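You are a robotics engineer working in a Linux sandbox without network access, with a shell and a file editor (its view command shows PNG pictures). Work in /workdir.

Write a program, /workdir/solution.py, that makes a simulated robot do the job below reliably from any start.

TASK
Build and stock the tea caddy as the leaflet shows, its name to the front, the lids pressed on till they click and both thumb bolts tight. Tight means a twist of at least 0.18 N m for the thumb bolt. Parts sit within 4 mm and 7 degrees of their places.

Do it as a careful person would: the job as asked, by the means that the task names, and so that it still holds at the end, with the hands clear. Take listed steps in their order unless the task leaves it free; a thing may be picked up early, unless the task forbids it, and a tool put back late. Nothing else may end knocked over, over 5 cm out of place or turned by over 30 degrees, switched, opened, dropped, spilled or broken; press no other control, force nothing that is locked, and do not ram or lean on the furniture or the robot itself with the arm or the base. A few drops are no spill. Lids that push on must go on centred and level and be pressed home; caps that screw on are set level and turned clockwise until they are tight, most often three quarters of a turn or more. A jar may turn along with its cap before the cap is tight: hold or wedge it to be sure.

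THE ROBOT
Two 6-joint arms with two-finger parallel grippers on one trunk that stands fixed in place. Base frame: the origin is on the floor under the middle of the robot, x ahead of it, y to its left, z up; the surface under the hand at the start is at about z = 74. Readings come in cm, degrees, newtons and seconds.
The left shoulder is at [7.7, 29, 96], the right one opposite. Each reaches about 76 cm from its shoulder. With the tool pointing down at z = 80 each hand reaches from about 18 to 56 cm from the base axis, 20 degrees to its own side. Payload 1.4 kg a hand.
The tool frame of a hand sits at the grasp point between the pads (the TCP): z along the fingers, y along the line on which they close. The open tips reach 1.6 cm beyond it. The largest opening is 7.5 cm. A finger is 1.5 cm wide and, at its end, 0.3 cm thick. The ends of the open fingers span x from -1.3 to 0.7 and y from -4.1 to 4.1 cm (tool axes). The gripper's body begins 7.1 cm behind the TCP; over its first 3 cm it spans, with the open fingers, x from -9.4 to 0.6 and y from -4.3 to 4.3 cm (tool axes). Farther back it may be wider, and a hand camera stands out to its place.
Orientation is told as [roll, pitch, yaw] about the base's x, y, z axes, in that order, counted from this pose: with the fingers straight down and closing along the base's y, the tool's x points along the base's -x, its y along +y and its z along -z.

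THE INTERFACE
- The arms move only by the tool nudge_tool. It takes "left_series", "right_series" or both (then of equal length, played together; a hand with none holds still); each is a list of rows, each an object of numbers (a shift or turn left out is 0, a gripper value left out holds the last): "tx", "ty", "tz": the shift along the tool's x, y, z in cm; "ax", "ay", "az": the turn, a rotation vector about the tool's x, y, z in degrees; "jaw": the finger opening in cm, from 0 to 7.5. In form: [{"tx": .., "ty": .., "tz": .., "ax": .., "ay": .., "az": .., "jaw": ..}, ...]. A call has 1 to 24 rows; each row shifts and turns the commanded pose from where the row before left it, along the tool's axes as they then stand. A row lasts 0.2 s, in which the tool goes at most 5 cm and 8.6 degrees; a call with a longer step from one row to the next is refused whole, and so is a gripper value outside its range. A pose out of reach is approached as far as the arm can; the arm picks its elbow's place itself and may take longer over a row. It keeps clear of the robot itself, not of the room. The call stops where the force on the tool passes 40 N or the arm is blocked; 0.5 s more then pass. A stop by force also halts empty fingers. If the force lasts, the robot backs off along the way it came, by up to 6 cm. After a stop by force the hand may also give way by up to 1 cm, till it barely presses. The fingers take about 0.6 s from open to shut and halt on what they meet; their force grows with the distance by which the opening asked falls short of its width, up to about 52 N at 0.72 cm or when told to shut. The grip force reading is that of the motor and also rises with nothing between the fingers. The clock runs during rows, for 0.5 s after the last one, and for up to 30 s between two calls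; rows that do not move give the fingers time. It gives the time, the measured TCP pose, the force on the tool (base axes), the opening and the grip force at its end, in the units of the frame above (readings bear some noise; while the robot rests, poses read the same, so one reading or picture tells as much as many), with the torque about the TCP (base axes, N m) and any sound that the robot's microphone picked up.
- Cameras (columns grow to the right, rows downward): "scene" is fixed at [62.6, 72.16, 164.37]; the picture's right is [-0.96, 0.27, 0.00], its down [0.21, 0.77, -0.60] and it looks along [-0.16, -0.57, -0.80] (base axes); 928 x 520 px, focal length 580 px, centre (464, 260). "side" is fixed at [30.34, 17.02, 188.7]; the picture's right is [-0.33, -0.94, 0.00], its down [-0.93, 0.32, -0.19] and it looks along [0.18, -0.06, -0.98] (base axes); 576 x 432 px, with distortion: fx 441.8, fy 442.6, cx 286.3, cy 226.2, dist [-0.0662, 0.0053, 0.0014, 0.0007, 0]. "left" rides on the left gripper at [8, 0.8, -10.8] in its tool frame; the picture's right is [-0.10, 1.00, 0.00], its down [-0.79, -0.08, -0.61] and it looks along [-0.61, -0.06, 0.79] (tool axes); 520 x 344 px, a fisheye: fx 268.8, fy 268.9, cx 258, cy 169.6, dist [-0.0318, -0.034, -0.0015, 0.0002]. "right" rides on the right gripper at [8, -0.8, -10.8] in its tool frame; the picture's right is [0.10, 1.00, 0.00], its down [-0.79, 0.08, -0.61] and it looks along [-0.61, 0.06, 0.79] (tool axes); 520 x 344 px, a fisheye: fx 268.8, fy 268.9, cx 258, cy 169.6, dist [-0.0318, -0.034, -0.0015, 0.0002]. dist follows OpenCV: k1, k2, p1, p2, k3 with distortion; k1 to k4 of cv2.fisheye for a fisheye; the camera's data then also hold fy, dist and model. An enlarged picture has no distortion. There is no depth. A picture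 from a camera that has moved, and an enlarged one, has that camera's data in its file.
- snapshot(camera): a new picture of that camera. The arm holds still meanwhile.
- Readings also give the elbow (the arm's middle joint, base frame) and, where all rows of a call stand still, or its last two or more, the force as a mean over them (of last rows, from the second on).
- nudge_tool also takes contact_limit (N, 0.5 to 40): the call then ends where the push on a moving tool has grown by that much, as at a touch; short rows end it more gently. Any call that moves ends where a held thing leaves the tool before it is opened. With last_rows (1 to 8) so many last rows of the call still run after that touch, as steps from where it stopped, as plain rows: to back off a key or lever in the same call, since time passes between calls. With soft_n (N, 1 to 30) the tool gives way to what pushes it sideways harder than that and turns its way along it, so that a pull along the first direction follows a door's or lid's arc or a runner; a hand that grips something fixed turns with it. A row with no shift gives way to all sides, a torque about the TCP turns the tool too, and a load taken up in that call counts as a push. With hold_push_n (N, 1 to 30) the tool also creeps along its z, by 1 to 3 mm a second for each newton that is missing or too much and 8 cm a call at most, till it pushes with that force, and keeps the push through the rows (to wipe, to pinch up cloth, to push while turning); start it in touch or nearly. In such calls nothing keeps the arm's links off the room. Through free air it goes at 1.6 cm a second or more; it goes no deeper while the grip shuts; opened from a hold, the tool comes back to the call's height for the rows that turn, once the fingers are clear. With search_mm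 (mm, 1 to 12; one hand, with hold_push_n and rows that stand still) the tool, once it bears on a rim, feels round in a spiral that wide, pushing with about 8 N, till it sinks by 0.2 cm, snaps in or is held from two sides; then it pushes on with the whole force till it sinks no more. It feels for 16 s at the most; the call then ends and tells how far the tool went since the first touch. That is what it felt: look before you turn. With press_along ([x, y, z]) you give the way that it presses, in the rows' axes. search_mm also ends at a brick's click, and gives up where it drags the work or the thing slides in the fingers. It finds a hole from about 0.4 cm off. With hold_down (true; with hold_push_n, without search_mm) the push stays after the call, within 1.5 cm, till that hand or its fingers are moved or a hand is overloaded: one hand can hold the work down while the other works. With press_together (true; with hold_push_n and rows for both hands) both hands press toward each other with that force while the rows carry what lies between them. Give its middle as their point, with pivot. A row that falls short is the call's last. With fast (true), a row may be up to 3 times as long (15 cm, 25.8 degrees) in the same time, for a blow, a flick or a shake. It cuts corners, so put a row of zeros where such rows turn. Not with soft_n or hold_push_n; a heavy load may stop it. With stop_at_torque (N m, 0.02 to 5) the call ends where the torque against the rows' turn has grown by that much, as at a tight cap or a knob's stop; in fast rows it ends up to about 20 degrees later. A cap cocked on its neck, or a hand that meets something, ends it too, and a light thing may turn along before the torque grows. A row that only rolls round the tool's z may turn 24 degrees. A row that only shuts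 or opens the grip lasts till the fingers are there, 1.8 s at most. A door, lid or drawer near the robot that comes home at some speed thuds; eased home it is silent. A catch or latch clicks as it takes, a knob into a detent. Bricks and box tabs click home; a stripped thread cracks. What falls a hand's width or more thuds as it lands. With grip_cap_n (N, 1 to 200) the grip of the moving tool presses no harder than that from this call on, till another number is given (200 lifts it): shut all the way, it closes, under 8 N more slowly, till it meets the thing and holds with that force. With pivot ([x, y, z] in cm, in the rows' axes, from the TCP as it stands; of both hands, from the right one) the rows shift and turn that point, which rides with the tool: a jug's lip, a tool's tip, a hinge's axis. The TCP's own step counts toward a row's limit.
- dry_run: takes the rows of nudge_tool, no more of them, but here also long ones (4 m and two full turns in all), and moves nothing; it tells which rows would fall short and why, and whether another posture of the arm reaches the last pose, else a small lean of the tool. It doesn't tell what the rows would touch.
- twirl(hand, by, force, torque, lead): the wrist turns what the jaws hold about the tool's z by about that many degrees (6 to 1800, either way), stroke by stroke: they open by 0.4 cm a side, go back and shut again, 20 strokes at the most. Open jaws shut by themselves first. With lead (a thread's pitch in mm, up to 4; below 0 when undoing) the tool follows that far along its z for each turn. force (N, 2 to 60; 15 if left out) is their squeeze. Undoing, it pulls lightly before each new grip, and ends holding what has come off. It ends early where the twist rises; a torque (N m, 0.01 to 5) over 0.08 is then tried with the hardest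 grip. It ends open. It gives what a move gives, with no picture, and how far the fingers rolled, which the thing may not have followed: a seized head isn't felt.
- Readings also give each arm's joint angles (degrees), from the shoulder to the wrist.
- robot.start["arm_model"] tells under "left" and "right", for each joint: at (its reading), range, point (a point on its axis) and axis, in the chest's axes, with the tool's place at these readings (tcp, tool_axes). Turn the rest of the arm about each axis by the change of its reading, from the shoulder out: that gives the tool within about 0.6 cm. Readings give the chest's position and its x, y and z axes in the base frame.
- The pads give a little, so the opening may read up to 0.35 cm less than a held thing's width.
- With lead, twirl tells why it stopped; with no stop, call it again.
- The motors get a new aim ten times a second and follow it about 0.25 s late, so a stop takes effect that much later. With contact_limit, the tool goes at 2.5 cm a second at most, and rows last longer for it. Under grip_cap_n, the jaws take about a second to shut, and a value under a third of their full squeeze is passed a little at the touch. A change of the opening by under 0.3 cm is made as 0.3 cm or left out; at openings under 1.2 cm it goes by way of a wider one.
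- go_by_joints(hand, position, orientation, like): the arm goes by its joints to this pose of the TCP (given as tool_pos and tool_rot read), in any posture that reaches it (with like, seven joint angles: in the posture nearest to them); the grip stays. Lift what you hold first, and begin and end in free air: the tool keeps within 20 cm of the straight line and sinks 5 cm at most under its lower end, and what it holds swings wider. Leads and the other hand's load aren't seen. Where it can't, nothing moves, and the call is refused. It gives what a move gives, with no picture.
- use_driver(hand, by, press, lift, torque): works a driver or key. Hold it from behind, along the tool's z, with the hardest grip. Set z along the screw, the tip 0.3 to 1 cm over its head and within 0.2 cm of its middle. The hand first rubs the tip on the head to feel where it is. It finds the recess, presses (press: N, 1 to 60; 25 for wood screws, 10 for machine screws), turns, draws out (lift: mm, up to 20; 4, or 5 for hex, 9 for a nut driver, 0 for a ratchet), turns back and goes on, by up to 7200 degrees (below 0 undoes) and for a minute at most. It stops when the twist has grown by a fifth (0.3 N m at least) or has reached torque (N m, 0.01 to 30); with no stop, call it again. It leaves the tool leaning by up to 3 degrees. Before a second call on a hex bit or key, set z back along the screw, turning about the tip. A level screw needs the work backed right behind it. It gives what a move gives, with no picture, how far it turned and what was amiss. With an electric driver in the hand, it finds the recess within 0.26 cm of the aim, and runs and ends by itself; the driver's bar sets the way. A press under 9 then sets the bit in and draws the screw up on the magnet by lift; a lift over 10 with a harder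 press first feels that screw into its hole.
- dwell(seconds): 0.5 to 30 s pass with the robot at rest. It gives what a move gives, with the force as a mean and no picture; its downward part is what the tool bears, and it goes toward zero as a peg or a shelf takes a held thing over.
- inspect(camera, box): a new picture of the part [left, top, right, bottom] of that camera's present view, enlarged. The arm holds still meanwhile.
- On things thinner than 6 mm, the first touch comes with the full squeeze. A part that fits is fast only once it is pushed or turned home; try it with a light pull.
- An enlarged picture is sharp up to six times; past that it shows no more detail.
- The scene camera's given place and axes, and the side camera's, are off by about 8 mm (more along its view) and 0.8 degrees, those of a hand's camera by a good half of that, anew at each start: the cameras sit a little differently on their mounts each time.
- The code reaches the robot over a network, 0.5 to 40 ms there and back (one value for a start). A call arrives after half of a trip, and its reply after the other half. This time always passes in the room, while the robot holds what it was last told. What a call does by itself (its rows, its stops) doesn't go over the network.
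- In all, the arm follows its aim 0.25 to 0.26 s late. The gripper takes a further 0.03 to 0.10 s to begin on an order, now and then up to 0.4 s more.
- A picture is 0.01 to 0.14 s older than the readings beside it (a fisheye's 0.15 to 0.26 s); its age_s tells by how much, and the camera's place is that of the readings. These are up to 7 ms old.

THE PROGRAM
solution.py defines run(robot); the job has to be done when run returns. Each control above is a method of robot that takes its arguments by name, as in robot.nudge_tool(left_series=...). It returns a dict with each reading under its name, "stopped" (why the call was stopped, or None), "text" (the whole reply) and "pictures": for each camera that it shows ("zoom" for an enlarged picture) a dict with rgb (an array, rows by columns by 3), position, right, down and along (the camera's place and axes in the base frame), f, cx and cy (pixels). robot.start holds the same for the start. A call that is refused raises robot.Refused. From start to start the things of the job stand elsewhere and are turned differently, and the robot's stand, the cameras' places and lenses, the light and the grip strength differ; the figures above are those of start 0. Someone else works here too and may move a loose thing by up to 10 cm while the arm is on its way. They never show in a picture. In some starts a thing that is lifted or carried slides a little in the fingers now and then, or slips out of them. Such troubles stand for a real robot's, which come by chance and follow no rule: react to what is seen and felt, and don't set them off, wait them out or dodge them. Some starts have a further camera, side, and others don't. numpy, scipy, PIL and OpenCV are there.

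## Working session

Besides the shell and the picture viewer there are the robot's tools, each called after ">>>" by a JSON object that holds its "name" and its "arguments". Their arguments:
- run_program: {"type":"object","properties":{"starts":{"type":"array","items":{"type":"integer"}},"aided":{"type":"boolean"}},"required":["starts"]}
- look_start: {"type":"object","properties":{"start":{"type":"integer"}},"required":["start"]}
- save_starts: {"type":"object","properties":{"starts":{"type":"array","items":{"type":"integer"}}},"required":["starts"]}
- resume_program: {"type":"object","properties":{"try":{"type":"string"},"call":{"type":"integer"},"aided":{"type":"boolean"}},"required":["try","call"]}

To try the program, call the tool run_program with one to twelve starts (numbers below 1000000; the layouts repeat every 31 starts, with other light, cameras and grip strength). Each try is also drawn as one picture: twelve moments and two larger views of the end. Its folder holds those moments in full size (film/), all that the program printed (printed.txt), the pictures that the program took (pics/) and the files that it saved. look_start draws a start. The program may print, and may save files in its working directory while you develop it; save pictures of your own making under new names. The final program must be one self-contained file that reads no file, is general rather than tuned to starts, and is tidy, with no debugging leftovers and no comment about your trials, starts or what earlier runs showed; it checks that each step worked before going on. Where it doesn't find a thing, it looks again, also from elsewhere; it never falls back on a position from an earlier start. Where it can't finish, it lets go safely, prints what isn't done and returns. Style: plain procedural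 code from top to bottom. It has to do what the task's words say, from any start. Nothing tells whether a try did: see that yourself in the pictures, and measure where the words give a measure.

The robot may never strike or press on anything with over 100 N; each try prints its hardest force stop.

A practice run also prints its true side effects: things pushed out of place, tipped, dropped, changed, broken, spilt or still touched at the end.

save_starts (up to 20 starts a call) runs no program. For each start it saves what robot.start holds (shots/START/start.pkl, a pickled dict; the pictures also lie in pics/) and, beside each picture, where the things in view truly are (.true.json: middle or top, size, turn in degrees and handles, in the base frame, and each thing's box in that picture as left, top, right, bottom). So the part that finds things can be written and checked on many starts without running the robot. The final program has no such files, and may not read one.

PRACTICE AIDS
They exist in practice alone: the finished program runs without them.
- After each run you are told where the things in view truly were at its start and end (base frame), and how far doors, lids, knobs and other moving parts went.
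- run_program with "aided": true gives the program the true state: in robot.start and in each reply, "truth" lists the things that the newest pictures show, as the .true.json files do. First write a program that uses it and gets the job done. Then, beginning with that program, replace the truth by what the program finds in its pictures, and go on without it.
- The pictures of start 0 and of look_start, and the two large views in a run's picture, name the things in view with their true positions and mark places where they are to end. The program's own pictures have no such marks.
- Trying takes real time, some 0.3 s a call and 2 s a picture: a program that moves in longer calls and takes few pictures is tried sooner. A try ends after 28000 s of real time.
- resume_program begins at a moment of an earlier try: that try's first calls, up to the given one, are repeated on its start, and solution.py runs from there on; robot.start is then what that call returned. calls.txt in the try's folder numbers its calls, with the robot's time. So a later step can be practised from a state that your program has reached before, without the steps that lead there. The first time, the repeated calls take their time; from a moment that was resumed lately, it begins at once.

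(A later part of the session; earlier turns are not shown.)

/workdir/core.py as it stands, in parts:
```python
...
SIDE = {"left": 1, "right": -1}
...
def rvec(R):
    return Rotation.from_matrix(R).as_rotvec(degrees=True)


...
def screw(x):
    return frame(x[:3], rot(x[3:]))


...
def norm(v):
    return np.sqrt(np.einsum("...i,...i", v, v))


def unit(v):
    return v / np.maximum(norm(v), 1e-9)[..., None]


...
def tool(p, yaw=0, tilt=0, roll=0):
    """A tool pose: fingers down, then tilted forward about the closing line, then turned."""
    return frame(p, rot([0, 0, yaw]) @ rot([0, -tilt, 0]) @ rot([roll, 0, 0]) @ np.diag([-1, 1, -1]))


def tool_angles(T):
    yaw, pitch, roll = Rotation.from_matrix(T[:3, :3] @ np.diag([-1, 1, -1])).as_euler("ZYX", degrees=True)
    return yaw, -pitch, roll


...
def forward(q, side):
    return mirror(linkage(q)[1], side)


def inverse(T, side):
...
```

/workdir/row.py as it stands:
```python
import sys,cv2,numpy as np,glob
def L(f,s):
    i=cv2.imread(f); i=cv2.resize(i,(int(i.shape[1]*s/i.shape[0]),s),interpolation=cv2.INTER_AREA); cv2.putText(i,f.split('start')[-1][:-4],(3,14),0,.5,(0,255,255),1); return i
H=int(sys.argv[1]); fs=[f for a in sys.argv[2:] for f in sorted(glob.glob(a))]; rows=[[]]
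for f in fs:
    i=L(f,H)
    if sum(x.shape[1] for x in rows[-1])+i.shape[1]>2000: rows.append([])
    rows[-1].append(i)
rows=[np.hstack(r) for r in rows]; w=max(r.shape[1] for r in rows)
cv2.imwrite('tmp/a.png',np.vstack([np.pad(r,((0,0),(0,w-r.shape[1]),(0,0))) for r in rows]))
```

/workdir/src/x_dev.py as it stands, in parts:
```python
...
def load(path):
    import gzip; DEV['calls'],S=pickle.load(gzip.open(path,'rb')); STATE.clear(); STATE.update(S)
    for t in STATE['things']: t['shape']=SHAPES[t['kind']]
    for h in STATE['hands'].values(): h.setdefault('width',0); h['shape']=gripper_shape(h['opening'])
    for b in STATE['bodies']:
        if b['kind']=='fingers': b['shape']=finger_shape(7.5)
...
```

```bash
cd /workdir; grep -n "MARK\|PLAN" runs/034_start3/log.txt | sed -n '/MARK 11/,$p' | cut -c1-160; sed -n '/MARK 12 /,/MARK 13/p' runs/034_start3/log.txt | head -70 | cut -c1-210
```

```text
411:520/772 MARK 11 real 1690
412:520/772 PLAN lid 1.0 left [ 0. 20. -0.] [-0.   -0.    2.35] direct 1s
445:560/828 MARK 12 real 1792
446:560/828 PLAN lid 1.2 right [60. 35. -0.] [ 0.   -0.    2.41] direct 1s
811:993/1460 MARK 13 real 3144
560/828 MARK 12 real 1792
560/828 PLAN lid 1.2 right [60. 35. -0.] [ 0.   -0.    2.41] direct 1s
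561/835   drive l 22  True dq [-50.12 -65.57  56.12  20.74 -32.98 -76.61] eq [ 1.22 -0.03  0.63 -1.1   1.44  1.37] e [ 0.07 -0.02 -0.3 ] F [ 0. -0. -1.] o 7.5
564/843   drive r 33  True dq [ 86.7   68.36 -48.62 -46.5   31.05  75.22] eq [ 0.04 -0.34  0.95 -0.8   0.03 -0.  ] e [-0.04 -0.08 -0.1 ] F [-1. -4.  0.] o 4.19
565/843 look#117 lid 0.81  ri0.81/43 d [ 0.03 -0.02  0.    0.    0.   -0.  ] at [-19.94 -15.42  -0.    -0.    -0.    96.18] 
566/846   drive r 5  True dq [-0.06  4.01  3.81 -7.77 -0.31 -0.04] eq [ 0.01  0.2  -0.4   0.57 -0.05  0.07] e [-0.06 -0.05 -0.05] F [ 0. -0.  1.] o 4.19
567/846 look#118 lid 0.82  ri0.82/55 d [0.04 0.04 0.   0.   0.   0.  ] at [-20.03 -15.35  -0.    -0.    -0.    96.09] 
568/847   drive r 1  True dq [-0.13  0.32  0.35 -0.99 -0.12 -0.1 ] eq [-0.05  0.13 -0.15  0.55 -0.09 -0.06] e [-0.06 -0.17 -0.14] F [-0.  1.  0.] o 4.19
569/848   drive r 1  True dq [ 0.06 -0.13  0.14 -0.54  0.09  0.06] eq [-0.02 -0.01  0.25 -0.23  0.11 -0.01] e [ 0.02 -0.07 -0.1 ] F [ 2.  3. -1.] o 4.19
570/849   drive r 3  True dq [ 0.05  1.74  0.45 -2.21 -0.09  0.03] eq [ 0.01 -0.02  0.17  0.08 -0.27  0.01] e [-0.13 -0.07 -0.1 ] F [-2. -2.  2.] o 4.19
571/850   drive r 1  True dq [ 0.01  0.04 -0.22 -0.04  0.3  -0.01] eq [-0.02 -0.13  0.05  0.18  0.19  0.  ] e [ 0.03 -0.09  0.07] F [-1. -2. -1.] o 4.19
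573/852   drive r 3  True dq [-0.02 -1.53 -0.65  2.18 -0.01 -0.02] eq [-0.01  0.21 -0.07 -0.34 -0.02 -0.  ] e [ 0.07  0.08 -0.1 ] F [ 1.  2. -1.] o 1.64
574/852 look#119 lid 0.48 x2 ri0.48/49 d [ 0.03  0.09  0.16  0.09  0.05 -0.  ] at [-20.27 -15.34   1.4    0.23  -0.06  96.06] 
575/859   drive r 23  True dq [-25.67 -13.58   3.73  10.54  -2.27  -4.05] eq [-0.   -0.06  0.03 -0.07 -0.28  0.04] e [ 0.06 -0.04  0.17] F [-1.  0.  0.] o 1.64
578/859 look#120 lid 0.41 x2 ri0.41/43 le0.37/65 sc0.45/86 d [-0.02 -0.04  0.04 -0.02  0.09  0.  ] at [-2.88  2.99 11.16  0.35  0.15 75.55] 
579/859   register ['right'] False 0.00 of 0
579/859 look#121 green tea 0.88  ri0.88/276 d [-0.02  0.02 -0.   -0.26 -0.15 -0.  ] at [-2.88  3.08  1.2  -0.26 -0.15 30.  ] true [-2.83  3.02  1.2 ] yaw 19 tilt 0
580/863   drive r 3  True dq [ 0.16  1.94  1.22 -2.7   0.64  0.31] eq [ 0.11 -0.09  0.09  0.36  0.13  0.01] e [-0.16 -0.04 -0.04] F [-0.  0.  0.] o 1.64
581/864   drive r 1  True dq [-0.09  0.06 -0.05 -0.38 -0.11 -0.02] eq [-0.16 -0.14  0.04 -0.1  -0.28  0.03] e [ 0.08 -0.04  0.12] F [ 1.  1. -1.] o 1.64
582/865   drive r 1  True dq [ 0.17  0.13 -0.04  0.1   0.29 -0.03] eq [ 0.01 -0.03  0.03 -0.05  0.32 -0.  ] e [ 0.06 -0.06  0.02] F [-1. -1.  0.] o 1.64
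583/866   drive r 1  True dq [-0.    0.03 -0.02  0.05 -0.31  0.  ] eq [ 0.02 -0.08  0.06 -0.12  0.11  0.02] e [0.03 0.01 0.05] F [-1.  0. -1.] o 1.64
586/866 look#122 lid 0.46 x2 ri0.52/44 le0.44/63 sc0.46/86 d [ 0.   -0.01 -0.01  0.    0.19 -0.  ] at [-2.8   3.26  9.01 -0.2   0.16 74.86] 
587/869   drive r 1  True dq [ 0.22 -0.52  0.86 -0.54  0.13  0.02] eq [-0.11  0.36 -0.35  0.16  0.02 -0.09] e [ 0.1  -0.08 -0.16] F [ 3.  1. -0.] o 1.64
588/870   drive r 1  True dq [ 0.11 -0.36  0.35 -0.17 -0.02  0.09] eq [ 0.04  0.01  0.28 -0.11  0.01  0.04] e [-0.1  -0.02 -0.16] F [2. 1. 0.] o 1.64
589/871   drive r 1  True dq [-0.04 -0.01 -0.28  0.11 -0.01 -0.04] eq [ 0.03  0.05 -0.44  0.66  0.07  0.1 ] e [-0.05 -0.01  0.1 ] F [-2. -1. -1.] o 1.64
590/872   drive r 1  True dq [-0.03 -0.05  0.45 -0.67 -0.06 -0.11] eq [-0.04  0.07  0.01 -0.21  0.02  0.  ] e [ 0.08 -0.   -0.04] F [1. 0. 2.] o 1.64
591/873   drive r 1  True dq [ 0.04 -0.08 -0.01  0.2  -0.02 -0.  ] eq [-0.04 -0.08  0.5  -0.34  0.04 -0.01] e [-0.05 -0.09 -0.17] F [ 1. -1. -0.] o 1.64
594/873 look#123 lid 0.52 x2 ri0.59/45 le0.49/63 sc0.49/85 d [0.   0.   0.   0.12 0.04 0.  ] at [-2.78  3.    8.89 -0.06  0.11 74.94] 
595/877   drive r 4 T True dq [ 0.1   0.72  0.75 -1.54  0.17 -0.07] eq [ 0.07 -0.24 -0.24  0.23  0.07  0.06] e [0.04 0.08 0.33] F [-0. -0.  2.] o 1.64
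596/878   drive r 2 T True dq [-0.06  0.52  0.69 -0.96 -0.07 -0.06] eq [ 0.03 -0.43 -0.    0.   -0.11  0.14] e [0.03 0.11 0.41] F [1. 0. 3.] o 1.64
597/880   press 14 {} [ 0.09  0.15 -0.14] [-3.3, -1.8, 9.8]
598/882   press 24 {} [ 0.56  0.54 -0.07] [-6.3, -4.0, 15.3]
599/883   press 30 {} [ 1.53  1.09 -0.24] [-10.2, -6.0, 19.3]
600/885   press 30 {} [ 2.73  1.05 -0.42] [-8.0, -5.5, 18.7]
601/889   press 1 {} [-1.23  0.17  0.7 ] [-4.0, -2.0, 8.7]
604/892   drive r 2  True dq [ 0.02 -1.42  0.6  -1.16 -0.3   0.28] eq [-0.03  1.02  0.29  0.27  0.18 -0.32] e [-0.27 -0.33 -1.31] F [1. 1. 2.] o 1.64
604/892   drive r 2  True dq [-0.03 -1.56  1.49 -3.01 -0.44  0.36] eq [-0.03  1.02  0.29  0.27  0.18 -0.32] e [-0.27 -0.33 -1.31] F [1. 1. 2.] o 1.64
604/892   drive r 2  True dq [-0.01 -1.36 -1.84  3.21 -0.01 -0.01] eq [-0.03  1.02  0.3   0.26  0.19 -0.32] e [-0.27 -0.33 -1.31] F [1. 1. 2.] o 1.64
607/892   register ['right'] True 0.57 of 273
607/892   register ['scene'] True 0.53 of 749
607/892   register ['left'] True 0.52 of 582
607/892 look#124 lid 0.15 x6 ri0.15/28 d [ 0.01  0.03  0.11 -0.    0.03  0.  ] at [-5.85  5.85  8.7   7.61 -4.79 75.23] 
610/900   drive r 2  True dq [0.05 0.38 0.39 1.01 0.16 0.03] eq [ 0.1  -0.55  0.52 -1.97  0.05  0.03] e [0.45 0.41 0.56] F [2. 2. 6.] o 1.64
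610/900   drive r 2  True dq [ 0.03 -0.41  0.76  2.65 -0.02 -0.08] eq [ 0.1  -0.55  0.52 -1.97  0.04  0.02] e [0.45 0.41 0.56] F [2. 2. 6.] o 1.64
610/900   drive r 4  True dq [-0.25 -2.28 -1.35 12.71  0.58 -0.15] eq [ 0.11 -0.58  0.55 -1.93 -0.02 -0.  ] e [0.45 0.41 0.56] F [2. 2. 6.] o 1.64
611/901   drive r 1  True dq [-0.1   0.54 -0.52  1.98 -0.05 -0.03] eq [-0.04 -0.46 -0.   -1.02 -0.05  0.04] e [0.4  0.25 0.63] F [-0. -0.  4.] o 1.64
612/902   drive r 1  True dq [ 0.04  0.46  0.    1.02  0.05 -0.04] eq [ 0.09 -0.44 -0.11 -0.85  0.04  0.14] e [0.32 0.33 0.64] F [3. 2. 6.] o 1.64
613/902   drive r 1  True dq [-0.09  0.44  0.11  0.85 -0.04 -0.14] eq [-0.08 -0.63  0.42 -1.37 -0.15 -0.06] e [0.39 0.21 0.6 ] F [4. 3. 7.] o 1.64
614/904   drive r 1  True dq [ 0.08  0.63 -0.42  1.37  0.14  0.06] eq [-0.05 -0.16 -0.65 -0.27 -0.07 -0.08] e [0.39 0.22 0.6 ] F [2. 1. 6.] o 1.64
617/904 look#125 lid 0.40 x6 ri0.40/43 d [-0.    0.02 -0.05  1.8  -1.02  0.02] at [-3.56  3.48  9.95  3.19 -2.24 74.82] 
618/904   TEXT nudge_tool stopped in row 3 (right hand): the arm was blocked; the commanded pose is now the measured one
618/908   drive r 2  False dq [-0.25  2.7  -4.6   5.85 -0.1  -0.4 ] eq [ 0.08 -0.94  0.2  -3.26 -0.41  0.27] e [0.97 0.88 1.29] F [ 1.  0. -0.] o 1.64
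621/908 look#126 lid 0.25 x6 ri0.25/44 d [ 0.   -0.02  0.33  1.1  -0.66  0.02] at [-3.8   3.92 10.6   4.29 -2.63 75.17] 
622/912   drive r 2  True dq [ 0.02  3.01 -4.13  6.15  0.52 -0.02] eq [-0.   -0.28  0.79  0.36 -0.09  0.01] e [-0.38 -0.26 -0.26] F [-1. -0.  1.] o 1.64
623/913   drive r 1  True dq [ 0.05  0.12 -0.5  -0.63  0.14 -0.  ] eq [-0.05  0.68 -0.81  0.72  0.02  0.03] e [-0.01 -0.07 -0.29] F [-0.  1.  1.] o 1.64
624/914   drive r 1  True dq [ 0.05 -0.7   0.86 -0.77 -0.01 -0.03] eq [-0.04  0.34 -0.16  0.45 -0.13 -0.05] e [-0.13 -0.11 -0.3 ] F [ 2.  2. -0.] o 1.64
625/915   drive r 1  True dq [ 0.05 -0.35  0.18 -0.47  0.14  0.05] eq [-0.07  0.37 -0.26  0.5   0.15 -0.07] e [-0.06 -0.18 -0.28] F [3. 2. 1.] o 1.64
626/916   drive r 1  True dq [ 0.08 -0.37  0.27 -0.51 -0.14  0.07] eq [-0.13  0.01  0.27  0.2  -0.41 -0.11] e [-0.15 -0.14 -0.19] F [3. 2. 0.] o 1.64
629/916 look#127 lid 0.35 x6 ri0.35/40 d [-0.03 -0.07  0.03  0.58 -0.39  0.01] at [-2.58  2.62  8.82 -0.05  0.1  74.99] 
630/920   drive r 2  True dq [-0.01 -0.41 -1.67  2.08 -0.   -0.01] eq [0.06 0.11 0.44 0.04 0.1  0.01] e [-0.2  -0.11 -0.37] F [-0. -1. -2.] o 1.64
633/920 look#128 lid 0.46 x6 ri0.46/45 d [-0.02 -0.09  0.11 -0.64  0.38 -0.01] at [-2.32  2.38  9.59 -1.23  0.83 75.04] 
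634/925   drive r 1  True dq [ 0.06  0.91 -0.01 -2.43  0.19  0.02] eq [-0.02 -0.8   0.35 -0.4   0.27  0.01] e [0.18 0.   0.63] F [-1. -1.  1.] o 1.64
635/926   drive r 1  True dq [ 0.03  0.78 -0.3   0.37 -0.25 -0.01] eq [-0.11  0.22 -0.1   0.71 -0.3  -0.  ] e [-0.22 -0.17 -0.25] F [-2. -3. -1.] o 1.64
636/926   drive r 1  True dq [ 0.11 -0.23  0.13 -0.72  0.31  0.  ] eq [ 0.15 -0.04  0.46 -0.16  0.31  0.  ] e [-0.14 -0.03 -0.2 ] F [ 4.  3. -1.] o 1.64
637/927   drive r 1  True dq [-0.14  0.04 -0.44  0.15 -0.3  -0.  ] eq [-0.17  0.04  0.02  0.14 -0.11 -0.  ] e [ 0.02 -0.15 -0.06] F [-0.  1. -1.] o 1.64
638/928   drive r 1  True dq [ 0.17 -0.04 -0.   -0.15  0.12  0.  ] eq [ 0.11  0.11 -0.03 -0.03  0.26 -0.  ] e [-0.02  0.03 -0.08] F [-1. -1. -1.] o 1.64
641/928 look#129 lid 0.39 x6 ri0.39/46 d [-0.02 -0.06  0.01 -0.34  0.16 -0.  ] at [-2.72  3.12  9.07 -0.61 -0.1  74.83] 
642/933   drive r 1  True dq [ 0.09 -0.48  1.03 -1.03 -0.24  0.06] eq [-0.1   0.41 -0.56  0.38 -0.19 -0.04] e [ 0.05 -0.01 -0.12] F [ 2.  2. -0.] o 1.64
645/933 look#130 lid 0.33 x6 ri0.33/45 d [-0.01 -0.03  0.01 -0.2   0.07 -0.  ] at [-2.79  3.07  8.92 -0.55  0.09 75.03] 
646/937   drive r 3 T True dq [ 0.11 -0.12  2.45 -2.87  0.06  0.12] eq [-0.05 -0.02 -1.08  0.35 -0.17  0.02] e [0.31 0.23 0.61] F [2. 1. 3.] o 1.64
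```

View /workdir/runs/034_start0/film.png

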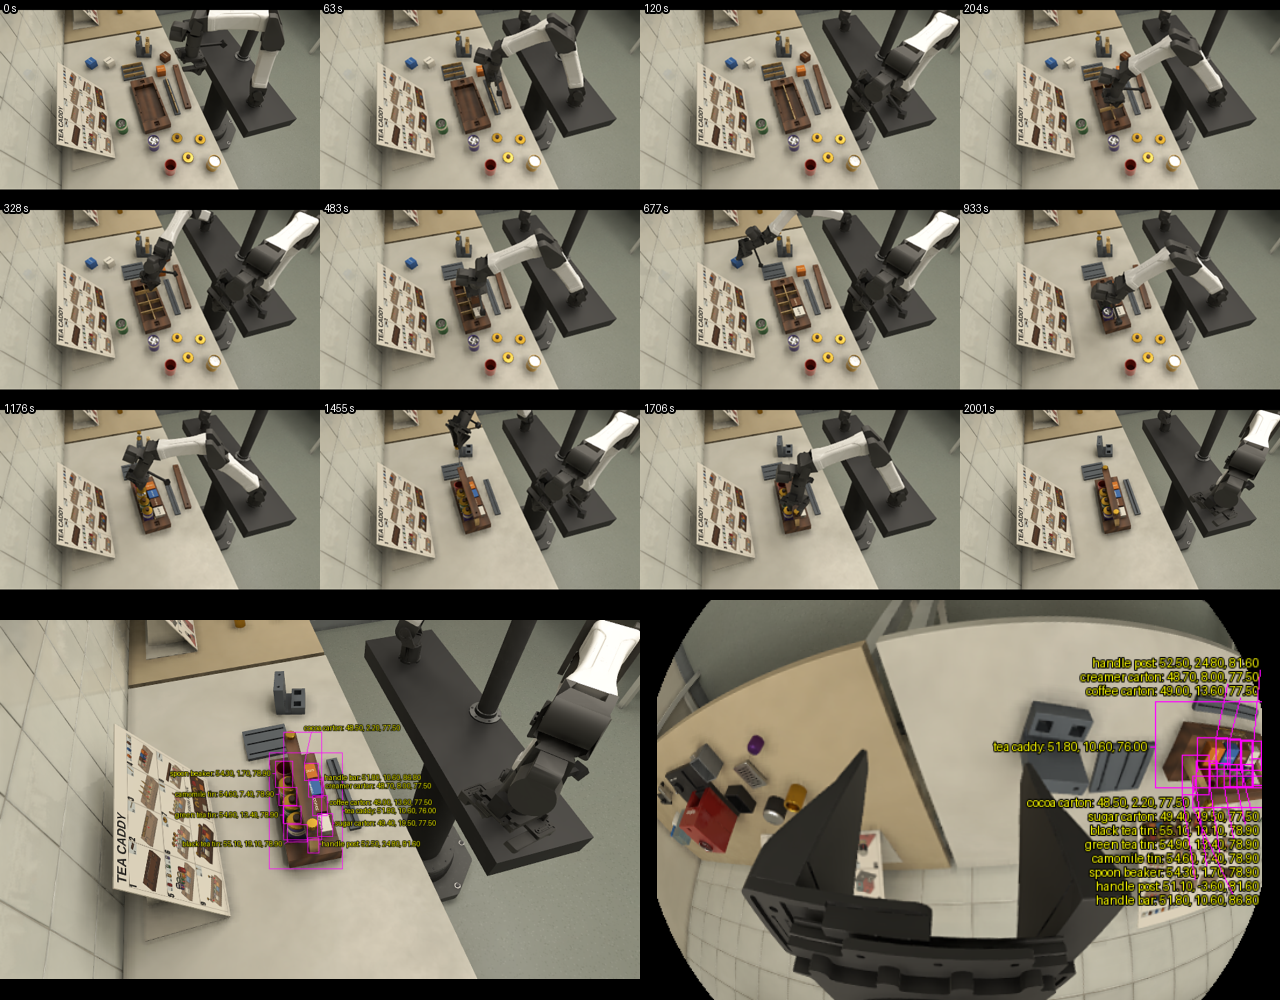

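```bash
cd /workdir; for r in 034_start0 034_start10 034_start11 034_start3 031_start1; do echo == $r; sed -n '/MARK 11 /,/MARK 14 /p' runs/$r/log.txt | grep -A1 "PLAN\|press \|heard" | grep "PLAN\|press \|heard\|drive" | awk '/PLAN/{print;next} /press|heard/{print;p=/press 1 /;next} p{print;p=0}' | cut -c1-175 | head -26; done
```

```text
== 034_start0
602/1052 PLAN lid 0.8 left [ 0. 20.  0.] [-0.    0.    2.35] direct 1s
627/1085   press 14 {} [ 0.02  0.01 -0.1 ] [-0.6, 0.3, 10.8]
628/1087   press 24 {} [ 0.04 -0.04 -0.08] [-5.0, 0.4, 17.9]
629/1087   TEXT nudge_tool heard: snap
629/1089   press 30 {} [-0.07 -0.02 -0.18] [-7.5, 1.4, 24.6]
630/1093   press 1 {} [0.15 0.   0.26] [-5.9, 1.0, 5.8]
634/1097   drive l 2  True dq [-0.02 -1.26 -0.24 -0.14  0.   -0.01] eq [ 0.06  0.59 -0.1  -0.15 -0.01 -0.05] e [ 0.   -0.06 -0.45] F [ 0. -0. -2.] o 2.45
635/1097 PLAN lid 0.9 left [15. 20.  0.] [-0.    0.    2.35] direct 1s
673/1144   press 14 {} [ 0.08  0.05 -0.13] [0.8, -1.1, 10.9]
674/1144   TEXT nudge_tool heard: snap
674/1146   press 24 {} [ 0.12 -0.02 -0.2 ] [-2.7, 0.1, 14.8]
675/1149   press 1 {} [ 0.11 -0.04  0.13] [-6.4, 2.5, 3.9]
679/1154   drive l 2  True dq [-0.03 -1.38  0.08  0.24  0.01  0.03] eq [ 0.03  1.21 -0.54  0.8   0.08  0.08] e [-0.28  0.08 -0.87] F [ 1.  1. -2.] o 2.45
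680/1154 PLAN lid 1.4 left [75. 25.  0.] [-0.    0.    2.38] direct 0s
705/1190   press 14 {} [ 0.03 -0.03 -0.06] [-1.2, 0.7, 9.2]
706/1190   TEXT nudge_tool heard: snap
706/1192   press 24 {} [ 0.   -0.03 -0.22] [-4.2, 1.4, 16.9]
707/1195   press 1 {} [ 0.12 -0.07  0.14] [-5.0, 2.1, 5.2]
711/1200   drive l 1  True dq [-0.01 -0.89 -0.27  0.28 -0.04  0.01] eq [-0.01  1.02 -1.15  0.8   0.12 -0.03] e [-0.    0.05 -0.42] F [-4.  2.  0.] o 2.45
== 034_start10
531/762 PLAN lid 0.6 left [15. 15. -0.] [ 0.   -0.    2.31] direct 1s
556/796   press 14 {} [ 0.01  0.02 -0.08] [0.3, 0.3, 10.0]
557/796   TEXT nudge_tool heard: snap
557/798   press 24 {} [-0.01 -0.04 -0.26] [-3.7, 0.6, 18.5]
558/802   press 1 {} [-0.02 -0.01  0.22] [-4.8, 0.2, 3.5]
560/804   drive l 4  True dq [-0.01 -1.14 -5.08  6.22 -0.   -0.01] eq [-0.05  1.16 -0.39 -0.28 -0.02  0.06] e [ 0.11  0.03 -0.74] F [-2.  0. -0.] o 2.44
561/804 PLAN lid 0.7 left [30. 15.  0.] [ 0.   -0.    2.31] direct 0s
588/856   press 8 {'search_mm': 4} [-0.11  0.16 -0.54] [-3.1, 0.5, 8.9]
593/861   press 14 {} [ 0.01 -0.01 -0.04] [-4.2, 1.2, 12.7]
594/861   TEXT nudge_tool heard: snap
594/862   press 24 {} [-0.05 -0.02 -0.21] [-3.5, 1.7, 20.3]
595/866   press 1 {} [0.08 0.01 0.28] [-5.8, 1.3, 4.3]
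598/869   drive l 1  True dq [ 0.05 -0.82 -0.53  0.24  0.    0.06] eq [-0.07  0.9  -1.1   1.02 -0.03 -0.06] e [-0.06  0.07 -0.26] F [-3.  1. -0.] o 2.36
599/869 PLAN lid 0.7 left [15. 15. -0.] [-0.   -0.    2.31] direct 0s
625/905   press 14 {} [ 0.02 -0.   -0.11] [0.8, -0.2, 11.2]
626/905   TEXT nudge_tool heard: snap
626/907   press 24 {} [-0.05 -0.01 -0.22] [-1.5, -0.3, 16.8]
627/910   press 1 {} [0.01 0.01 0.17] [-5.3, 1.4, 2.8]
629/913   drive l 4  True dq [-0.02 -0.68 -5.82  6.5  -0.   -0.02] eq [ 0.01  0.64  0.77 -1.31 -0.    0.01] e [ 0.12 -0.01 -0.85] F [-3.  1. -0.] o 2.46
== 034_start11
447/636 PLAN lid 0.8 left [-0. 10.  0.] [0.   0.   2.26] direct 1s
471/684   press 8 {'search_mm': 4} [-0.17  0.04 -0.54] [-3.8, 1.9, 7.6]
476/689   press 14 {} [ 0.02 -0.01 -0.04] [-5.1, 2.6, 12.9]
477/689   TEXT nudge_tool heard: snap
477/690   press 24 {} [-0.01  0.01 -0.19] [-2.2, 2.1, 20.3]
478/694   press 1 {} [0.05 0.03 0.27] [-4.0, 2.7, 3.5]
480/698   drive l 4  True dq [-0.02 -0.12 -6.81  6.94 -0.   -0.02] eq [-0.01  0.87 -0.03 -0.45 -0.08  0.29] e [ 0.03 -0.07 -0.73] F [-3.  1. -1.] o 2.36
481/698 PLAN lid 1.1 left [-15.  15.   0.] [ 0.   -0.    2.31] direct 1s
506/732   press 14 {} [ 0.03 -0.02 -0.11] [0.4, 0.6, 9.0]
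507/734   press 24 {} [ 0.04 -0.12 -0.18] [-2.1, 0.7, 15.9]
508/734   TEXT nudge_tool heard: snap
508/736   press 30 {} [ 0.05 -0.01 -0.23] [-5.4, 3.4, 23.0]
509/739   press 1 {} [ 0.04 -0.01  0.31] [-5.0, 2.7, 3.2]
513/745   drive l 1  True dq [-0.06 -1.19  0.07 -0.05 -0.02 -0.01] eq [-0.02  0.87 -0.07  0.38  0.02  0.02] e [-0.21  0.15 -0.72] F [ 0.  1. -1.] o 2.36
514/745 PLAN lid 1.4 left [90. 20.  0.] [0.   0.   2.35] direct 0s
543/802   press 8 {'search_mm': 4} [ 0.09  0.12 -0.52] [-0.2, 0.2, 8.8]
548/807   press 14 {} [ 0.03 -0.03 -0.05] [-1.3, 1.1, 15.0]
549/807   TEXT nudge_tool heard: snap
549/808   press 24 {} [ 0.    0.   -0.21] [-2.0, 1.6, 18.5]
550/812   press 1 {} [ 0.06 -0.03  0.27] [-3.2, 1.6, 4.6]
554/817   drive l 2  True dq [-0.   -1.82  0.02 -0.52 -0.21 -0.04] eq [-0.05  0.53 -0.68  0.07  0.18  0.06] e [ 0.2  -0.02 -0.12] F [ 2. -1. -0.] o 2.36
== 034_start3
520/772 PLAN lid 1.0 left [ 0. 20. -0.] [-0.   -0.    2.35] direct 1s
555/819   press 14 {} [ 0.05  0.03 -0.12] [-0.7, 0.3, 10.1]
556/819   TEXT nudge_tool heard: snap
556/821   press 24 {} [ 0.04 -0.05 -0.19] [-2.2, 0.6, 17.2]
557/825   press 1 {} [0.06 0.04 0.15] [-4.4, 1.8, 4.1]
559/828   drive l 4  True dq [-0.03 -0.68 -5.81  6.49 -0.01 -0.02] eq [ 0.08  1.03  0.14 -0.66  0.05 -0.  ] e [ 0.03 -0.04 -0.92] F [-2.  1.  0.] o 2.44
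560/828 PLAN lid 1.2 right [60. 35. -0.] [ 0.   -0.    2.41] direct 1s
597/880   press 14 {} [ 0.09  0.15 -0.14] [-3.3, -1.8, 9.8]
598/882   press 24 {} [ 0.56  0.54 -0.07] [-6.3, -4.0, 15.3]
599/883   press 30 {} [ 1.53  1.09 -0.24] [-10.2, -6.0, 19.3]
600/885   press 30 {} [ 2.73  1.05 -0.42] [-8.0, -5.5, 18.7]
601/889   press 1 {} [-1.23  0.17  0.7 ] [-4.0, -2.0, 8.7]
604/892   drive r 2  True dq [ 0.02 -1.42  0.6  -1.16 -0.3   0.28] eq [-0.03  1.02  0.29  0.27  0.18 -0.32] e [-0.27 -0.33 -1.31] F [1. 1. 2.] o 1.64
647/954   press 8 {'search_mm': 4} [ 0.   -0.01 -0.24] [-1.1, -0.7, 9.8]
682/1006   press 8 {'search_mm': 4} [-0.07  0.08 -0.18] [2.7, 0.6, 9.1]
709/1051   press 8 {'search_mm': 4} [ 0.06 -0.22 -0.24] [1.6, 0.7, 8.6]
744/1103   press 8 {'search_mm': 4} [-0.18  0.1  -0.31] [0.5, 0.3, 9.3]
830/1202   press 8 {'search_mm': 4} [-0.03 -0.05 -0.07] [-1.0, -1.8, 8.8]
845/1232   press 8 {'search_mm': 4} [-0.22  0.12  0.11] [1.4, 1.8, 10.2]
860/1260   press 8 {'search_mm': 4} [-0.18  0.09  0.12] [0.6, 1.5, 10.4]
916/1329   press 8 {'search_mm': 4} [-0.04 -0.11  0.07] [-0.7, 0.5, 9.2]
931/1358   press 8 {'search_mm': 4} [ 0.24 -0.01  0.45] [-1.6, 1.0, 8.6]
946/1388   press 8 {'search_mm': 4} [0.23 0.   0.47] [-0.7, 0.6, 8.7]
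971/1427   press 8 {'search_mm': 4} [ 0.13 -0.06  0.25] [1.0, 1.4, 11.1]
986/1457   press 8 {'search_mm': 4} [0.21 0.02 0.46] [-2.7, 0.5, 10.3]
994/1468   press 3 {} [-0.   -0.01 -0.02] [-0.6, 1.2, 4.7]
== 031_start1
444/611 PLAN lid 0.4 left [30. 10.  0.] [0.   0.   2.26] direct 0s
464/640   press 10 {} [-0.01 -0.   -0.08] [1.0, -0.3, 9.4]
465/642   press 18 {} [ 0.02  0.02 -0.1 ] [-1.8, 0.6, 14.2]
466/642   TEXT nudge_tool heard: snap
466/644   press 28 {} [-0.   -0.02 -0.19] [-2.8, -0.3, 22.5]
471/649 PLAN lid 0.5 left [15. 10.  0.] [0.   0.   2.26] direct 0s
495/681   press 10 {} [ 0.06  0.02 -0.09] [0.2, -0.1, 9.4]
496/683   press 18 {} [ 0.03 -0.02 -0.07] [-0.2, 0.3, 15.0]
497/685   press 28 {} [ 0.05 -0.01 -0.1 ] [-2.8, -0.3, 23.3]
521/708   press 10 {} [ 0.07  0.03 -0.07] [2.6, -0.2, 7.8]
522/710   press 18 {} [ 0.04 -0.01 -0.11] [-1.3, -0.5, 15.2]
523/710   TEXT nudge_tool heard: snap
523/712   press 28 {} [-0.02  0.02 -0.14] [-3.3, 0.8, 23.0]
528/717 PLAN lid 0.7 left [75. 10. -0.] [-0.   -0.    2.26] direct 0s
553/753   press 10 {} [-0.04 -0.08 -0.02] [1.4, -0.9, 7.7]
554/755   press 18 {} [ 0.08  0.08 -0.12] [0.8, 0.2, 13.6]
555/755   TEXT nudge_tool heard: snap
555/756   press 28 {} [-0.01  0.01 -0.18] [-3.7, 0.1, 21.3]
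```

```bash
cd /workdir; cat recs.py; cat > t41.py <<'EOF'
import pickle,sys,numpy as np
import core as C
np.set_printoptions(precision=2,suppress=True,linewidth=170)
def ops(run):
    f=open(f'runs/{run}/rec.pkl','rb')
    while True:
        try: yield pickle.load(f)
        except EOFError: return
data=[]
for run in '034_start0 034_start10 034_start11 034_start3 031_start1 031_start3'.split():
    prev=None;seq=[]
    for op in ops(run):
        if op['name']!='call' or op['args'][0]!='nudge_tool': continue
        kw=op['kw']; r=op['replies'][0][2]; side='left' if 'left_series' in kw else 'right'
        roll,pitch,yaw=r[side+'_tool_rot']; T=C.tool(r[side+'_tool_pos'],yaw,-pitch,roll)
        cur=dict(T=T,F=np.array(r[side+'_ft_force']),M=np.array(r[side+'_ft_torque']),q=C.inverse(T,side),side=side,f=kw.get('hold_push_n'),run=run,n=op['calls'])
        if kw.get('hold_push_n',0)>=10 and 'search_mm' not in kw:
            if not seq: seq=[prev]
            seq.append(cur)
        elif seq: data.append(seq); seq=[]
        prev=cur
pickle.dump(data,open('tmp/presses.pkl','wb'))
EOF
python3 t41.py; cat > t42.py <<'EOF'
import pickle,numpy as np,core as C
np.set_printoptions(precision=2,suppress=True,linewidth=170)
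def jac(q,side):
    T=C.forward(q,side); return np.array([(C.forward(q+.01*a,side)-T)[:3,3]*100 for a in np.eye(6)]).T
for seq in pickle.load(open('tmp/presses.pkl','rb')):
    a,b=seq[0],seq[-1] if seq[0]['run']!='034_start3' else seq[min(2,len(seq)-1)]
    side=b['side']; out=C.unit((b['T'][:3,3]-C.FOOT*[1,C.SIDE[side],1])*[1,1,0]); J=jac(b['q'],side); dF=b['F']-a['F']
    pr=[]
    for K in ([80,80,80,10,10,10],[80,80,80,20,10,10],[80,80,80,40,10,10]):
        Cc=J@np.diag(1/np.array(K))@J.T; f=np.linalg.solve(Cc,C.UP); d=Cc@C.UP; pr+=[f@out/f[2],d@out/d[2]]
    print(b['run'],b['n'],'r %.0f'%C.norm((b['T'][:3,3]-C.FOOT*[1,C.SIDE[side],1])[:2]),'tilt %.0f'%C.tool_angles(b['T'])[1],'q',b['q'].round(),'F %.2f dF %.2f'%(b['F']@out/b['F'][2],dF@out/dF[2]),np.array(pr),'M',b['M'])
EOF
python3 t42.py
```

```text
import pickle,sys,numpy as np
f=open(sys.argv[1]+'/rec.pkl','rb'); a,b=int(sys.argv[2]),int(sys.argv[3])
while True:
    try: op=pickle.load(f)
    except EOFError: break
    if a<=op.get('calls',-1)+1<=b:
        for n,c,r in op['replies']:
            side=[k[:-7] for k in op['kw'] if k.endswith('_series')]
            if side:
                s=side[0]; rows=op['kw'][s+'_series']; print(op['calls']+1,n,s,r['time'],r[s+'_tool_pos'],r[s+'_tool_rot'],r[s+'_opening'],r[s+'_ft_force'],r['stopped'],len(rows),[[round(x.get(k,0),1) for k in('tx','ty','tz')] for x in rows[:9]])
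            if len(sys.argv)>4 and r.get('truth'):
                L=r['truth']; L=L.get('things',L) if isinstance(L,dict) else L
                print('   ',op['calls']+1,[{k:v for k,v in t.items() if k!='box'} for t in L if sys.argv[4] in t['name']])
034_start0 628 r 51 tilt 20 q [12. 49. 67. 44. 90.  0.] F -0.31 dF -0.34 [-0.39  0.66 -0.55  0.56 -0.75  0.5 ] M [0.01 0.12 0.03]
034_start0 673 r 52 tilt 20 q [18. 53. 58. 48. 92.  6.] F -0.18 dF -0.24 [-0.4   0.63 -0.56  0.52 -0.78  0.47] M [ 0.35  0.16 -0.02]
034_start0 705 r 55 tilt 25 q [23. 55. 55. 45. 88. -3.] F -0.26 dF -0.47 [-0.48  0.64 -0.65  0.52 -0.88  0.46] M [0.1  0.1  0.04]
034_start10 556 r 49 tilt 17 q [ 4. 47. 69. 47. 91.  4.] F -0.20 dF -0.42 [-0.34  0.63 -0.49  0.55 -0.69  0.5 ] M [-0.14  0.22 -0.03]
034_start10 593 r 49 tilt 17 q [11. 48. 67. 48. 89. -4.] F -0.18 dF 0.24 [-0.34  0.62 -0.49  0.54 -0.69  0.49] M [-0.08  0.16 -0.01]
034_start10 625 r 51 tilt 17 q [17. 51. 61. 50. 90.  2.] F -0.08 dF -0.02 [-0.34  0.6  -0.5   0.51 -0.71  0.47] M [0.04 0.23 0.  ]
034_start11 476 r 49 tilt 10 q [22. 55. 55. 60. 90.  4.] F -0.14 dF 0.32 [-0.21  0.43 -0.37  0.43 -0.59  0.43] M [-0.03  0.03 -0.03]
034_start11 507 r 51 tilt 19 q [28. 50. 63. 48. 88. -5.] F -0.28 dF -0.52 [-0.37  0.63 -0.53  0.53 -0.74  0.48] M [0.06 0.06 0.03]
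034_start11 548 r 53 tilt 25 q [34. 51. 63. 42. 90.  1.] F -0.14 dF 0.24 [-0.48  0.67 -0.64  0.54 -0.85  0.47] M [ 0.05  0.13 -0.02]
034_start3 555 r 52 tilt 21 q [25. 52. 59. 47. 91.  5.] F -0.13 dF -0.14 [-0.41  0.63 -0.57  0.52 -0.78  0.47] M [0.22 0.27 0.04]
034_start3 597 r 58 tilt 40 q [34. 48. 73. 20. 85. -5.] F -0.49 dF -0.70 [-0.81  0.66 -0.97  0.53 -1.16  0.46] M [-0.12  0.19 -0.06]
031_start1 465 r 43 tilt 10 q [ 2. 40. 81. 49. 91. -0.] F -0.12 dF -0.19 [-0.21  0.55 -0.35  0.55 -0.53  0.55] M [ 0.01  0.22 -0.02]
031_start1 496 r 44 tilt 15 q [ 9. 37. 86. 42. 92.  7.] F -0.12 dF -0.17 [-0.28  0.69 -0.42  0.62 -0.59  0.59] M [0.1  0.37 0.02]
031_start1 522 r 43 tilt 14 q [ 9. 37. 85. 43. 92.  7.] F -0.15 dF -0.24 [-0.27  0.68 -0.41  0.62 -0.58  0.59] M [0.14 0.39 0.02]
031_start1 554 r 45 tilt 11 q [16. 43. 75. 50. 90. -1.] F -0.17 dF -0.35 [-0.23  0.54 -0.37  0.53 -0.56  0.52] M [ 0.1   0.25 -0.01]
031_start3 564 r 52 tilt 22 q [25. 52. 61. 46. 91.  4.] F -0.26 dF -0.45 [-0.42  0.65 -0.58  0.53 -0.8   0.47] M [0.04 0.31 0.  ]
031_start3 608 r 57 tilt 39 q [34. 47. 74. 20. 85. -6.] F -0.53 dF -0.44 [-0.78  0.68 -0.94  0.55 -1.13  0.47] M [-0.12  0.27 -0.07]
031_start3 663 r 55 tilt 30 q [30. 49. 67. 33. 86. -4.] F -0.47 dF -0.52 [-0.58  0.69 -0.74  0.56 -0.95  0.48] M [0.27 0.29 0.06]
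031_start3 690 r 55 tilt 32 q [30. 48. 71. 30. 86. -4.] F -0.47 dF -0.38 [-0.62  0.71 -0.78  0.57 -0.98  0.49] M [0.39 0.3  0.09]
031_start3 708 r 55 tilt 33 q [30. 47. 74. 27. 86. -4.] F -0.50 dF -0.50 [-0.65  0.72 -0.8   0.58 -1.    0.5 ] M [0.39 0.22 0.09]
031_start3 728 r 55 tilt 35 q [30. 45. 77. 23. 86. -4.] F -0.55 dF -0.49 [-0.68  0.72 -0.83  0.58 -1.02  0.5 ] M [0.34 0.27 0.03]
031_start3 754 r 55 tilt 36 q [30. 44. 79. 20. 85. -4.] F -0.57 dF -0.51 [-0.71  0.72 -0.86  0.59 -1.04  0.51] M [0.42 0.26 0.1 ]
031_start3 803 r 55 tilt 38 q [30. 43. 82. 17. 86. -4.] F -0.70 dF -0.57 [-0.75  0.72 -0.9   0.59 -1.07  0.51] M [0.36 0.38 0.08]
031_start3 828 r 55 tilt 41 q [30. 42. 87. 11. 85. -4.] F -0.68 dF -0.63 [-0.81  0.72 -0.95  0.6  -1.12  0.52] M [0.3  0.36 0.05]
031_start3 847 r 55 tilt 44 q [30. 40. 91.  4. 86. -3.] F -0.75 dF -0.82 [-0.9   0.71 -1.03  0.59 -1.17  0.52] M [0.29 0.39 0.06]
031_start3 883 r 58 tilt 57 q [ 29.  41.  98. -16.  84.  -3.] F -0.69 dF -0.69 [-1.25  0.6  -1.34  0.52 -1.44  0.47] M [ 0.03  0.14 -0.08]
```

```bash
cd /workdir; cat > t43.py <<'EOF'
import pickle,sys,numpy as np
import core as C
np.set_printoptions(precision=2,suppress=True,linewidth=170)
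def ops(run):
    f=open(f'runs/{run}/rec.pkl','rb')
    while True:
        try: yield pickle.load(f)
        except EOFError: return
def jac(q,side):
    T=C.forward(q,side); cols=[]
    for a in np.eye(6):
        U=C.forward(q+.01*a,side); cols.append(np.r_[(U-T)[:3,3]/100,np.radians(C.rvec(U[:3,:3]@T[:3,:3].T))]/np.radians(.01))
    return np.array(cols).T
for run in sys.argv[1:]:
    X=[];Y=[];aim={};last={};seg=0
    for op in ops(run):
        if op['name']=='begin':
            for side in C.SIDE:
                r=op['start']; roll,pitch,yaw=r[side+'_tool_rot']; aim[side]=C.tool(r[side+'_tool_pos'],yaw,-pitch,roll)
        if op['name']!='call' or op['args'][0]!='nudge_tool': continue
        kw=op['kw']; r=op['replies'][0][2]; side='left' if 'left_series' in kw else 'right'
        roll,pitch,yaw=r[side+'_tool_rot']; T=C.tool(r[side+'_tool_pos'],yaw,-pitch,roll)
        for row in kw[side+'_series']: aim[side]=aim[side]@C.screw(np.array([row.get(k,0) for k in ('tx','ty','tz','ax','ay','az')]))
        if r['stopped'] or 'hold_push_n' in kw or 'out of reach' in r['text']: aim[side]=T; last.pop(side,None); continue
        q=C.inverse(T,side); e=np.radians(C.inverse(aim[side],side)-q); tau=jac(q,side).T@np.r_[r[side+'_ft_force'],r[side+'_ft_torque']]
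        if side in last and C.norm(q-last[side][0])<10: X.append(e-last[side][1]); Y.append(tau-last[side][2])
        last[side]=(q,e,tau)
    X,Y=np.array(X),np.array(Y); print(run,len(X))
    print(' K',-(X*Y).sum(0)/(X*X).sum(0),'Kinv',-(Y*Y).sum(0)/(X*Y).sum(0),'corr',np.array([np.corrcoef(X[:,i],Y[:,i])[0,1] for i in range(6)]),'sd deg',np.degrees(X.std(0)))
EOF
python3 t43.py 034_start0 034_start3 034_start10
```

```text
034_start0 483
 K [ 22.12  13.9   38.51 -10.02   1.67   6.8 ] Kinv [1099.14  171.37  107.28 -253.39  303.75   37.05] corr [-0.14 -0.28 -0.6   0.2  -0.08 -0.43] sd deg [0.15 0.95 0.75 0.66 0.36 0.33]
034_start3 434
 K [19.26 24.6  35.25 -5.36  1.88  5.06] Kinv [1014.57  132.99  129.22 -440.64  267.87   58.96] corr [-0.14 -0.43 -0.52  0.11 -0.09 -0.29] sd deg [0.17 1.2  0.92 0.85 0.35 0.27]
034_start10 446
 K [15.24 13.9  34.2  -8.36  3.04  5.78] Kinv [1195.77  141.34  134.18 -425.99  185.02   42.86] corr [-0.11 -0.31 -0.51  0.14 -0.13 -0.37] sd deg [0.16 1.03 0.75 0.6  0.33 0.36]
```

```bash
cd /workdir; python3 recs.py runs/034_start3 594 607 "caddy" | cut -c1-200 | head -30; python3 recs.py runs/034_start3 604 607 "green" | cut -c1-200 | tail -3; python3 row.py 420 runs/034_start3/ov/123_0.jpg runs/034_start3/ov/124_0.jpg runs/034_start3/ov/125_0.jpg; ls runs/034_start3/ov/12[345]*
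```

```text
595 nudge_tool right 876.9 [52.81, 2.03, 85.58] [0.1, -36.7, 40.9] 1.64 [-0.3, -0.1, 2.2] None 5 [[-0.1, 0.1, 0.6], [0.9, 0.1, 0.4], [0.2, 0.0, 0.2], [0.2, 0.0, 0.2], [0.0, 0.0, 0.0]]
    595 [{'name': 'tea caddy', 'centre': [49.8, -0.5, 76.0], 'size': [33.0, 13.3, 4.0], 'yaw': -96.0, 'tilt': 0, 'foot_top_z': [74.0, 78.0]}]
596 nudge_tool right 878.0 [52.8, 2.06, 85.26] [0.3, -36.9, 40.8] 1.64 [0.8, 0.5, 3.3] None 3 [[0.0, -0.1, 0.0], [0.2, -0.0, 0.3], [0.0, 0.0, 0.0]]
    596 [{'name': 'tea caddy', 'centre': [49.8, -0.5, 76.0], 'size': [33.0, 13.3, 4.0], 'yaw': -96.0, 'tilt': 0, 'foot_top_z': [74.0, 78.0]}]
597 nudge_tool right 879.8 [52.89, 2.21, 85.13] [0.3, -37.6, 40.8] 1.64 [-3.3, -1.8, 9.8] None 6 [[0, 0, 0.0], [0, 0, 0.0], [0, 0, 0.0], [0, 0, 0.0], [0, 0, 0.0], [0, 0, 0.0]]
    597 [{'name': 'tea caddy', 'centre': [49.8, -0.5, 76.0], 'size': [33.0, 13.3, 4.0], 'yaw': -96.0, 'tilt': 0, 'foot_top_z': [74.0, 78.0]}]
598 nudge_tool right 881.5 [53.44, 2.74, 85.09] [0.4, -39.9, 40.6] 1.64 [-6.3, -4.0, 15.3] None 6 [[0, 0, 0.0], [0, 0, 0.0], [0, 0, 0.0], [0, 0, 0.0], [0, 0, 0.0], [0, 0, 0.0]]
    598 [{'name': 'tea caddy', 'centre': [49.9, -0.5, 76.0], 'size': [33.0, 13.3, 4.0], 'yaw': -96.0, 'tilt': 0, 'foot_top_z': [74.0, 78.0]}]
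599 nudge_tool right 883.2 [54.96, 3.81, 84.92] [-0.1, -45.1, 41.0] 1.64 [-10.2, -6.0, 19.3] None 6 [[0, 0, 0.0], [0, 0, 0.0], [0, 0, 0.0], [0, 0, 0.0], [0, 0, 0.0], [0, 0, 0.0]]
    599 [{'name': 'tea caddy', 'centre': [49.9, -0.5, 76.2], 'size': [33.0, 13.3, 4.0], 'yaw': -96.0, 'tilt': 2, 'foot_top_z': [74.0, 78.5]}]
600 nudge_tool right 885.0 [57.67, 4.82, 84.59] [-2.4, -52.8, 41.8] 1.65 [-8.0, -5.5, 18.7] None 6 [[0, 0, 0.0], [0, 0, 0.0], [0, 0, 0.0], [0, 0, 0.0], [0, 0, 0.0], [0, 0, 0.0]]
    600 [{'name': 'tea caddy', 'centre': [51.2, -0.1, 77.1], 'size': [33.0, 13.3, 4.0], 'yaw': -96.0, 'tilt': 12, 'foot_top_z': [73.8, 80.5]}]
601 nudge_tool right 888.7 [56.45, 5.01, 85.24] [-0.8, -47.2, 41.7] 1.65 [-4.0, -2.0, 8.7] None 16 [[0, 0, 0.0], [0, 0, 0.0], [0, 0, 0.0], [0, 0, 0.0], [0, 0, 0.0], [0, 0, 0.0], [0, 0, 0.0], [0, 0, 0.
    601 [{'name': 'tea caddy', 'centre': [50.7, 0.0, 76.0], 'size': [33.0, 13.3, 4.0], 'yaw': -96.0, 'tilt': 0, 'foot_top_z': [74.0, 78.0]}]
602 nudge_tool right 889.8 [56.0, 4.54, 85.74] [-1.0, -44.1, 41.8] 1.65 [-2.4, -1.7, 3.2] None 3 [[-1.7, -0.1, -1.2], [-0.7, -0.0, -0.6], [0.0, 0.0, 0.0]]
    602 [{'name': 'tea caddy', 'centre': [50.7, 0.0, 76.0], 'size': [33.0, 13.3, 4.0], 'yaw': -96.0, 'tilt': 0, 'foot_top_z': [74.0, 78.0]}]
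603 nudge_tool right 891.0 [56.22, 4.68, 85.73] [-1.0, -45.2, 41.8] 1.65 [2.4, 1.5, 3.8] None 3 [[-0.0, 0.2, 0.0], [-0.7, 0.0, -0.2], [0.0, 0.0, 0.0]]
    603 [{'name': 'tea caddy', 'centre': [50.7, 0.0, 76.0], 'size': [33.0, 13.3, 4.0], 'yaw': -96.0, 'tilt': 0, 'foot_top_z': [74.0, 78.0]}]
604 nudge_tool right 892.1 [56.18, 4.68, 85.76] [-1.0, -45.6, 41.9] 1.65 [1.3, 0.6, 2.0] None 3 [[-0.5, 0.0, -0.3], [-0.6, 0.0, -0.3], [0.0, 0.0, 0.0]]
    604 [{'name': 'tea caddy', 'centre': [50.7, 0.0, 76.0], 'size': [33.0, 13.3, 4.0], 'yaw': -96.0, 'tilt': 0, 'foot_top_z': [74.0, 78.0]}]
    605 [{'name': 'tea caddy', 'centre': [50.7, 0.0, 76.0], 'size': [33.0, 13.3, 4.0], 'yaw': -96.0, 'tilt': 0, 'foot_top_z': [74.0, 78.0]}]
    605 [{'name': 'tea caddy', 'centre': [50.7, 0.0, 76.0], 'size': [33.0, 13.3, 4.0], 'yaw': -96.0, 'tilt': 0, 'foot_top_z': [74.0, 78.0]}]
    605 [{'name': 'tea caddy', 'centre': [50.7, 0.0, 76.0], 'size': [33.0, 13.3, 4.0], 'yaw': -96.0, 'tilt': 0, 'foot_top_z': [74.0, 78.0]}]
    605 [{'name': 'green tea tin', 'centre': [54.3, 3.0, 79.4], 'size': [5.1, 5.1, 7.4], 'yaw': -84.0, 'tilt': 16, 'foot_top_z': [74.9, 83.9]}]
    605 [{'name': 'green tea tin', 'centre': [54.3, 3.0, 79.4], 'size': [5.1, 5.1, 7.4], 'yaw': -83.0, 'tilt': 16, 'foot_top_z': [74.9, 83.9]}]
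    605 [{'name': 'green tea tin', 'centre': [54.3, 3.0, 79.4], 'size': [5.1, 5.1, 7.4], 'yaw': -83.0, 'tilt': 16, 'foot_top_z': [74.9, 83.9]}]
runs/034_start3/ov/123_0.jpg
runs/034_start3/ov/123_1.jpg
runs/034_start3/ov/123_2.jpg
runs/034_start3/ov/124_0.jpg
runs/034_start3/ov/125_0.jpg
```

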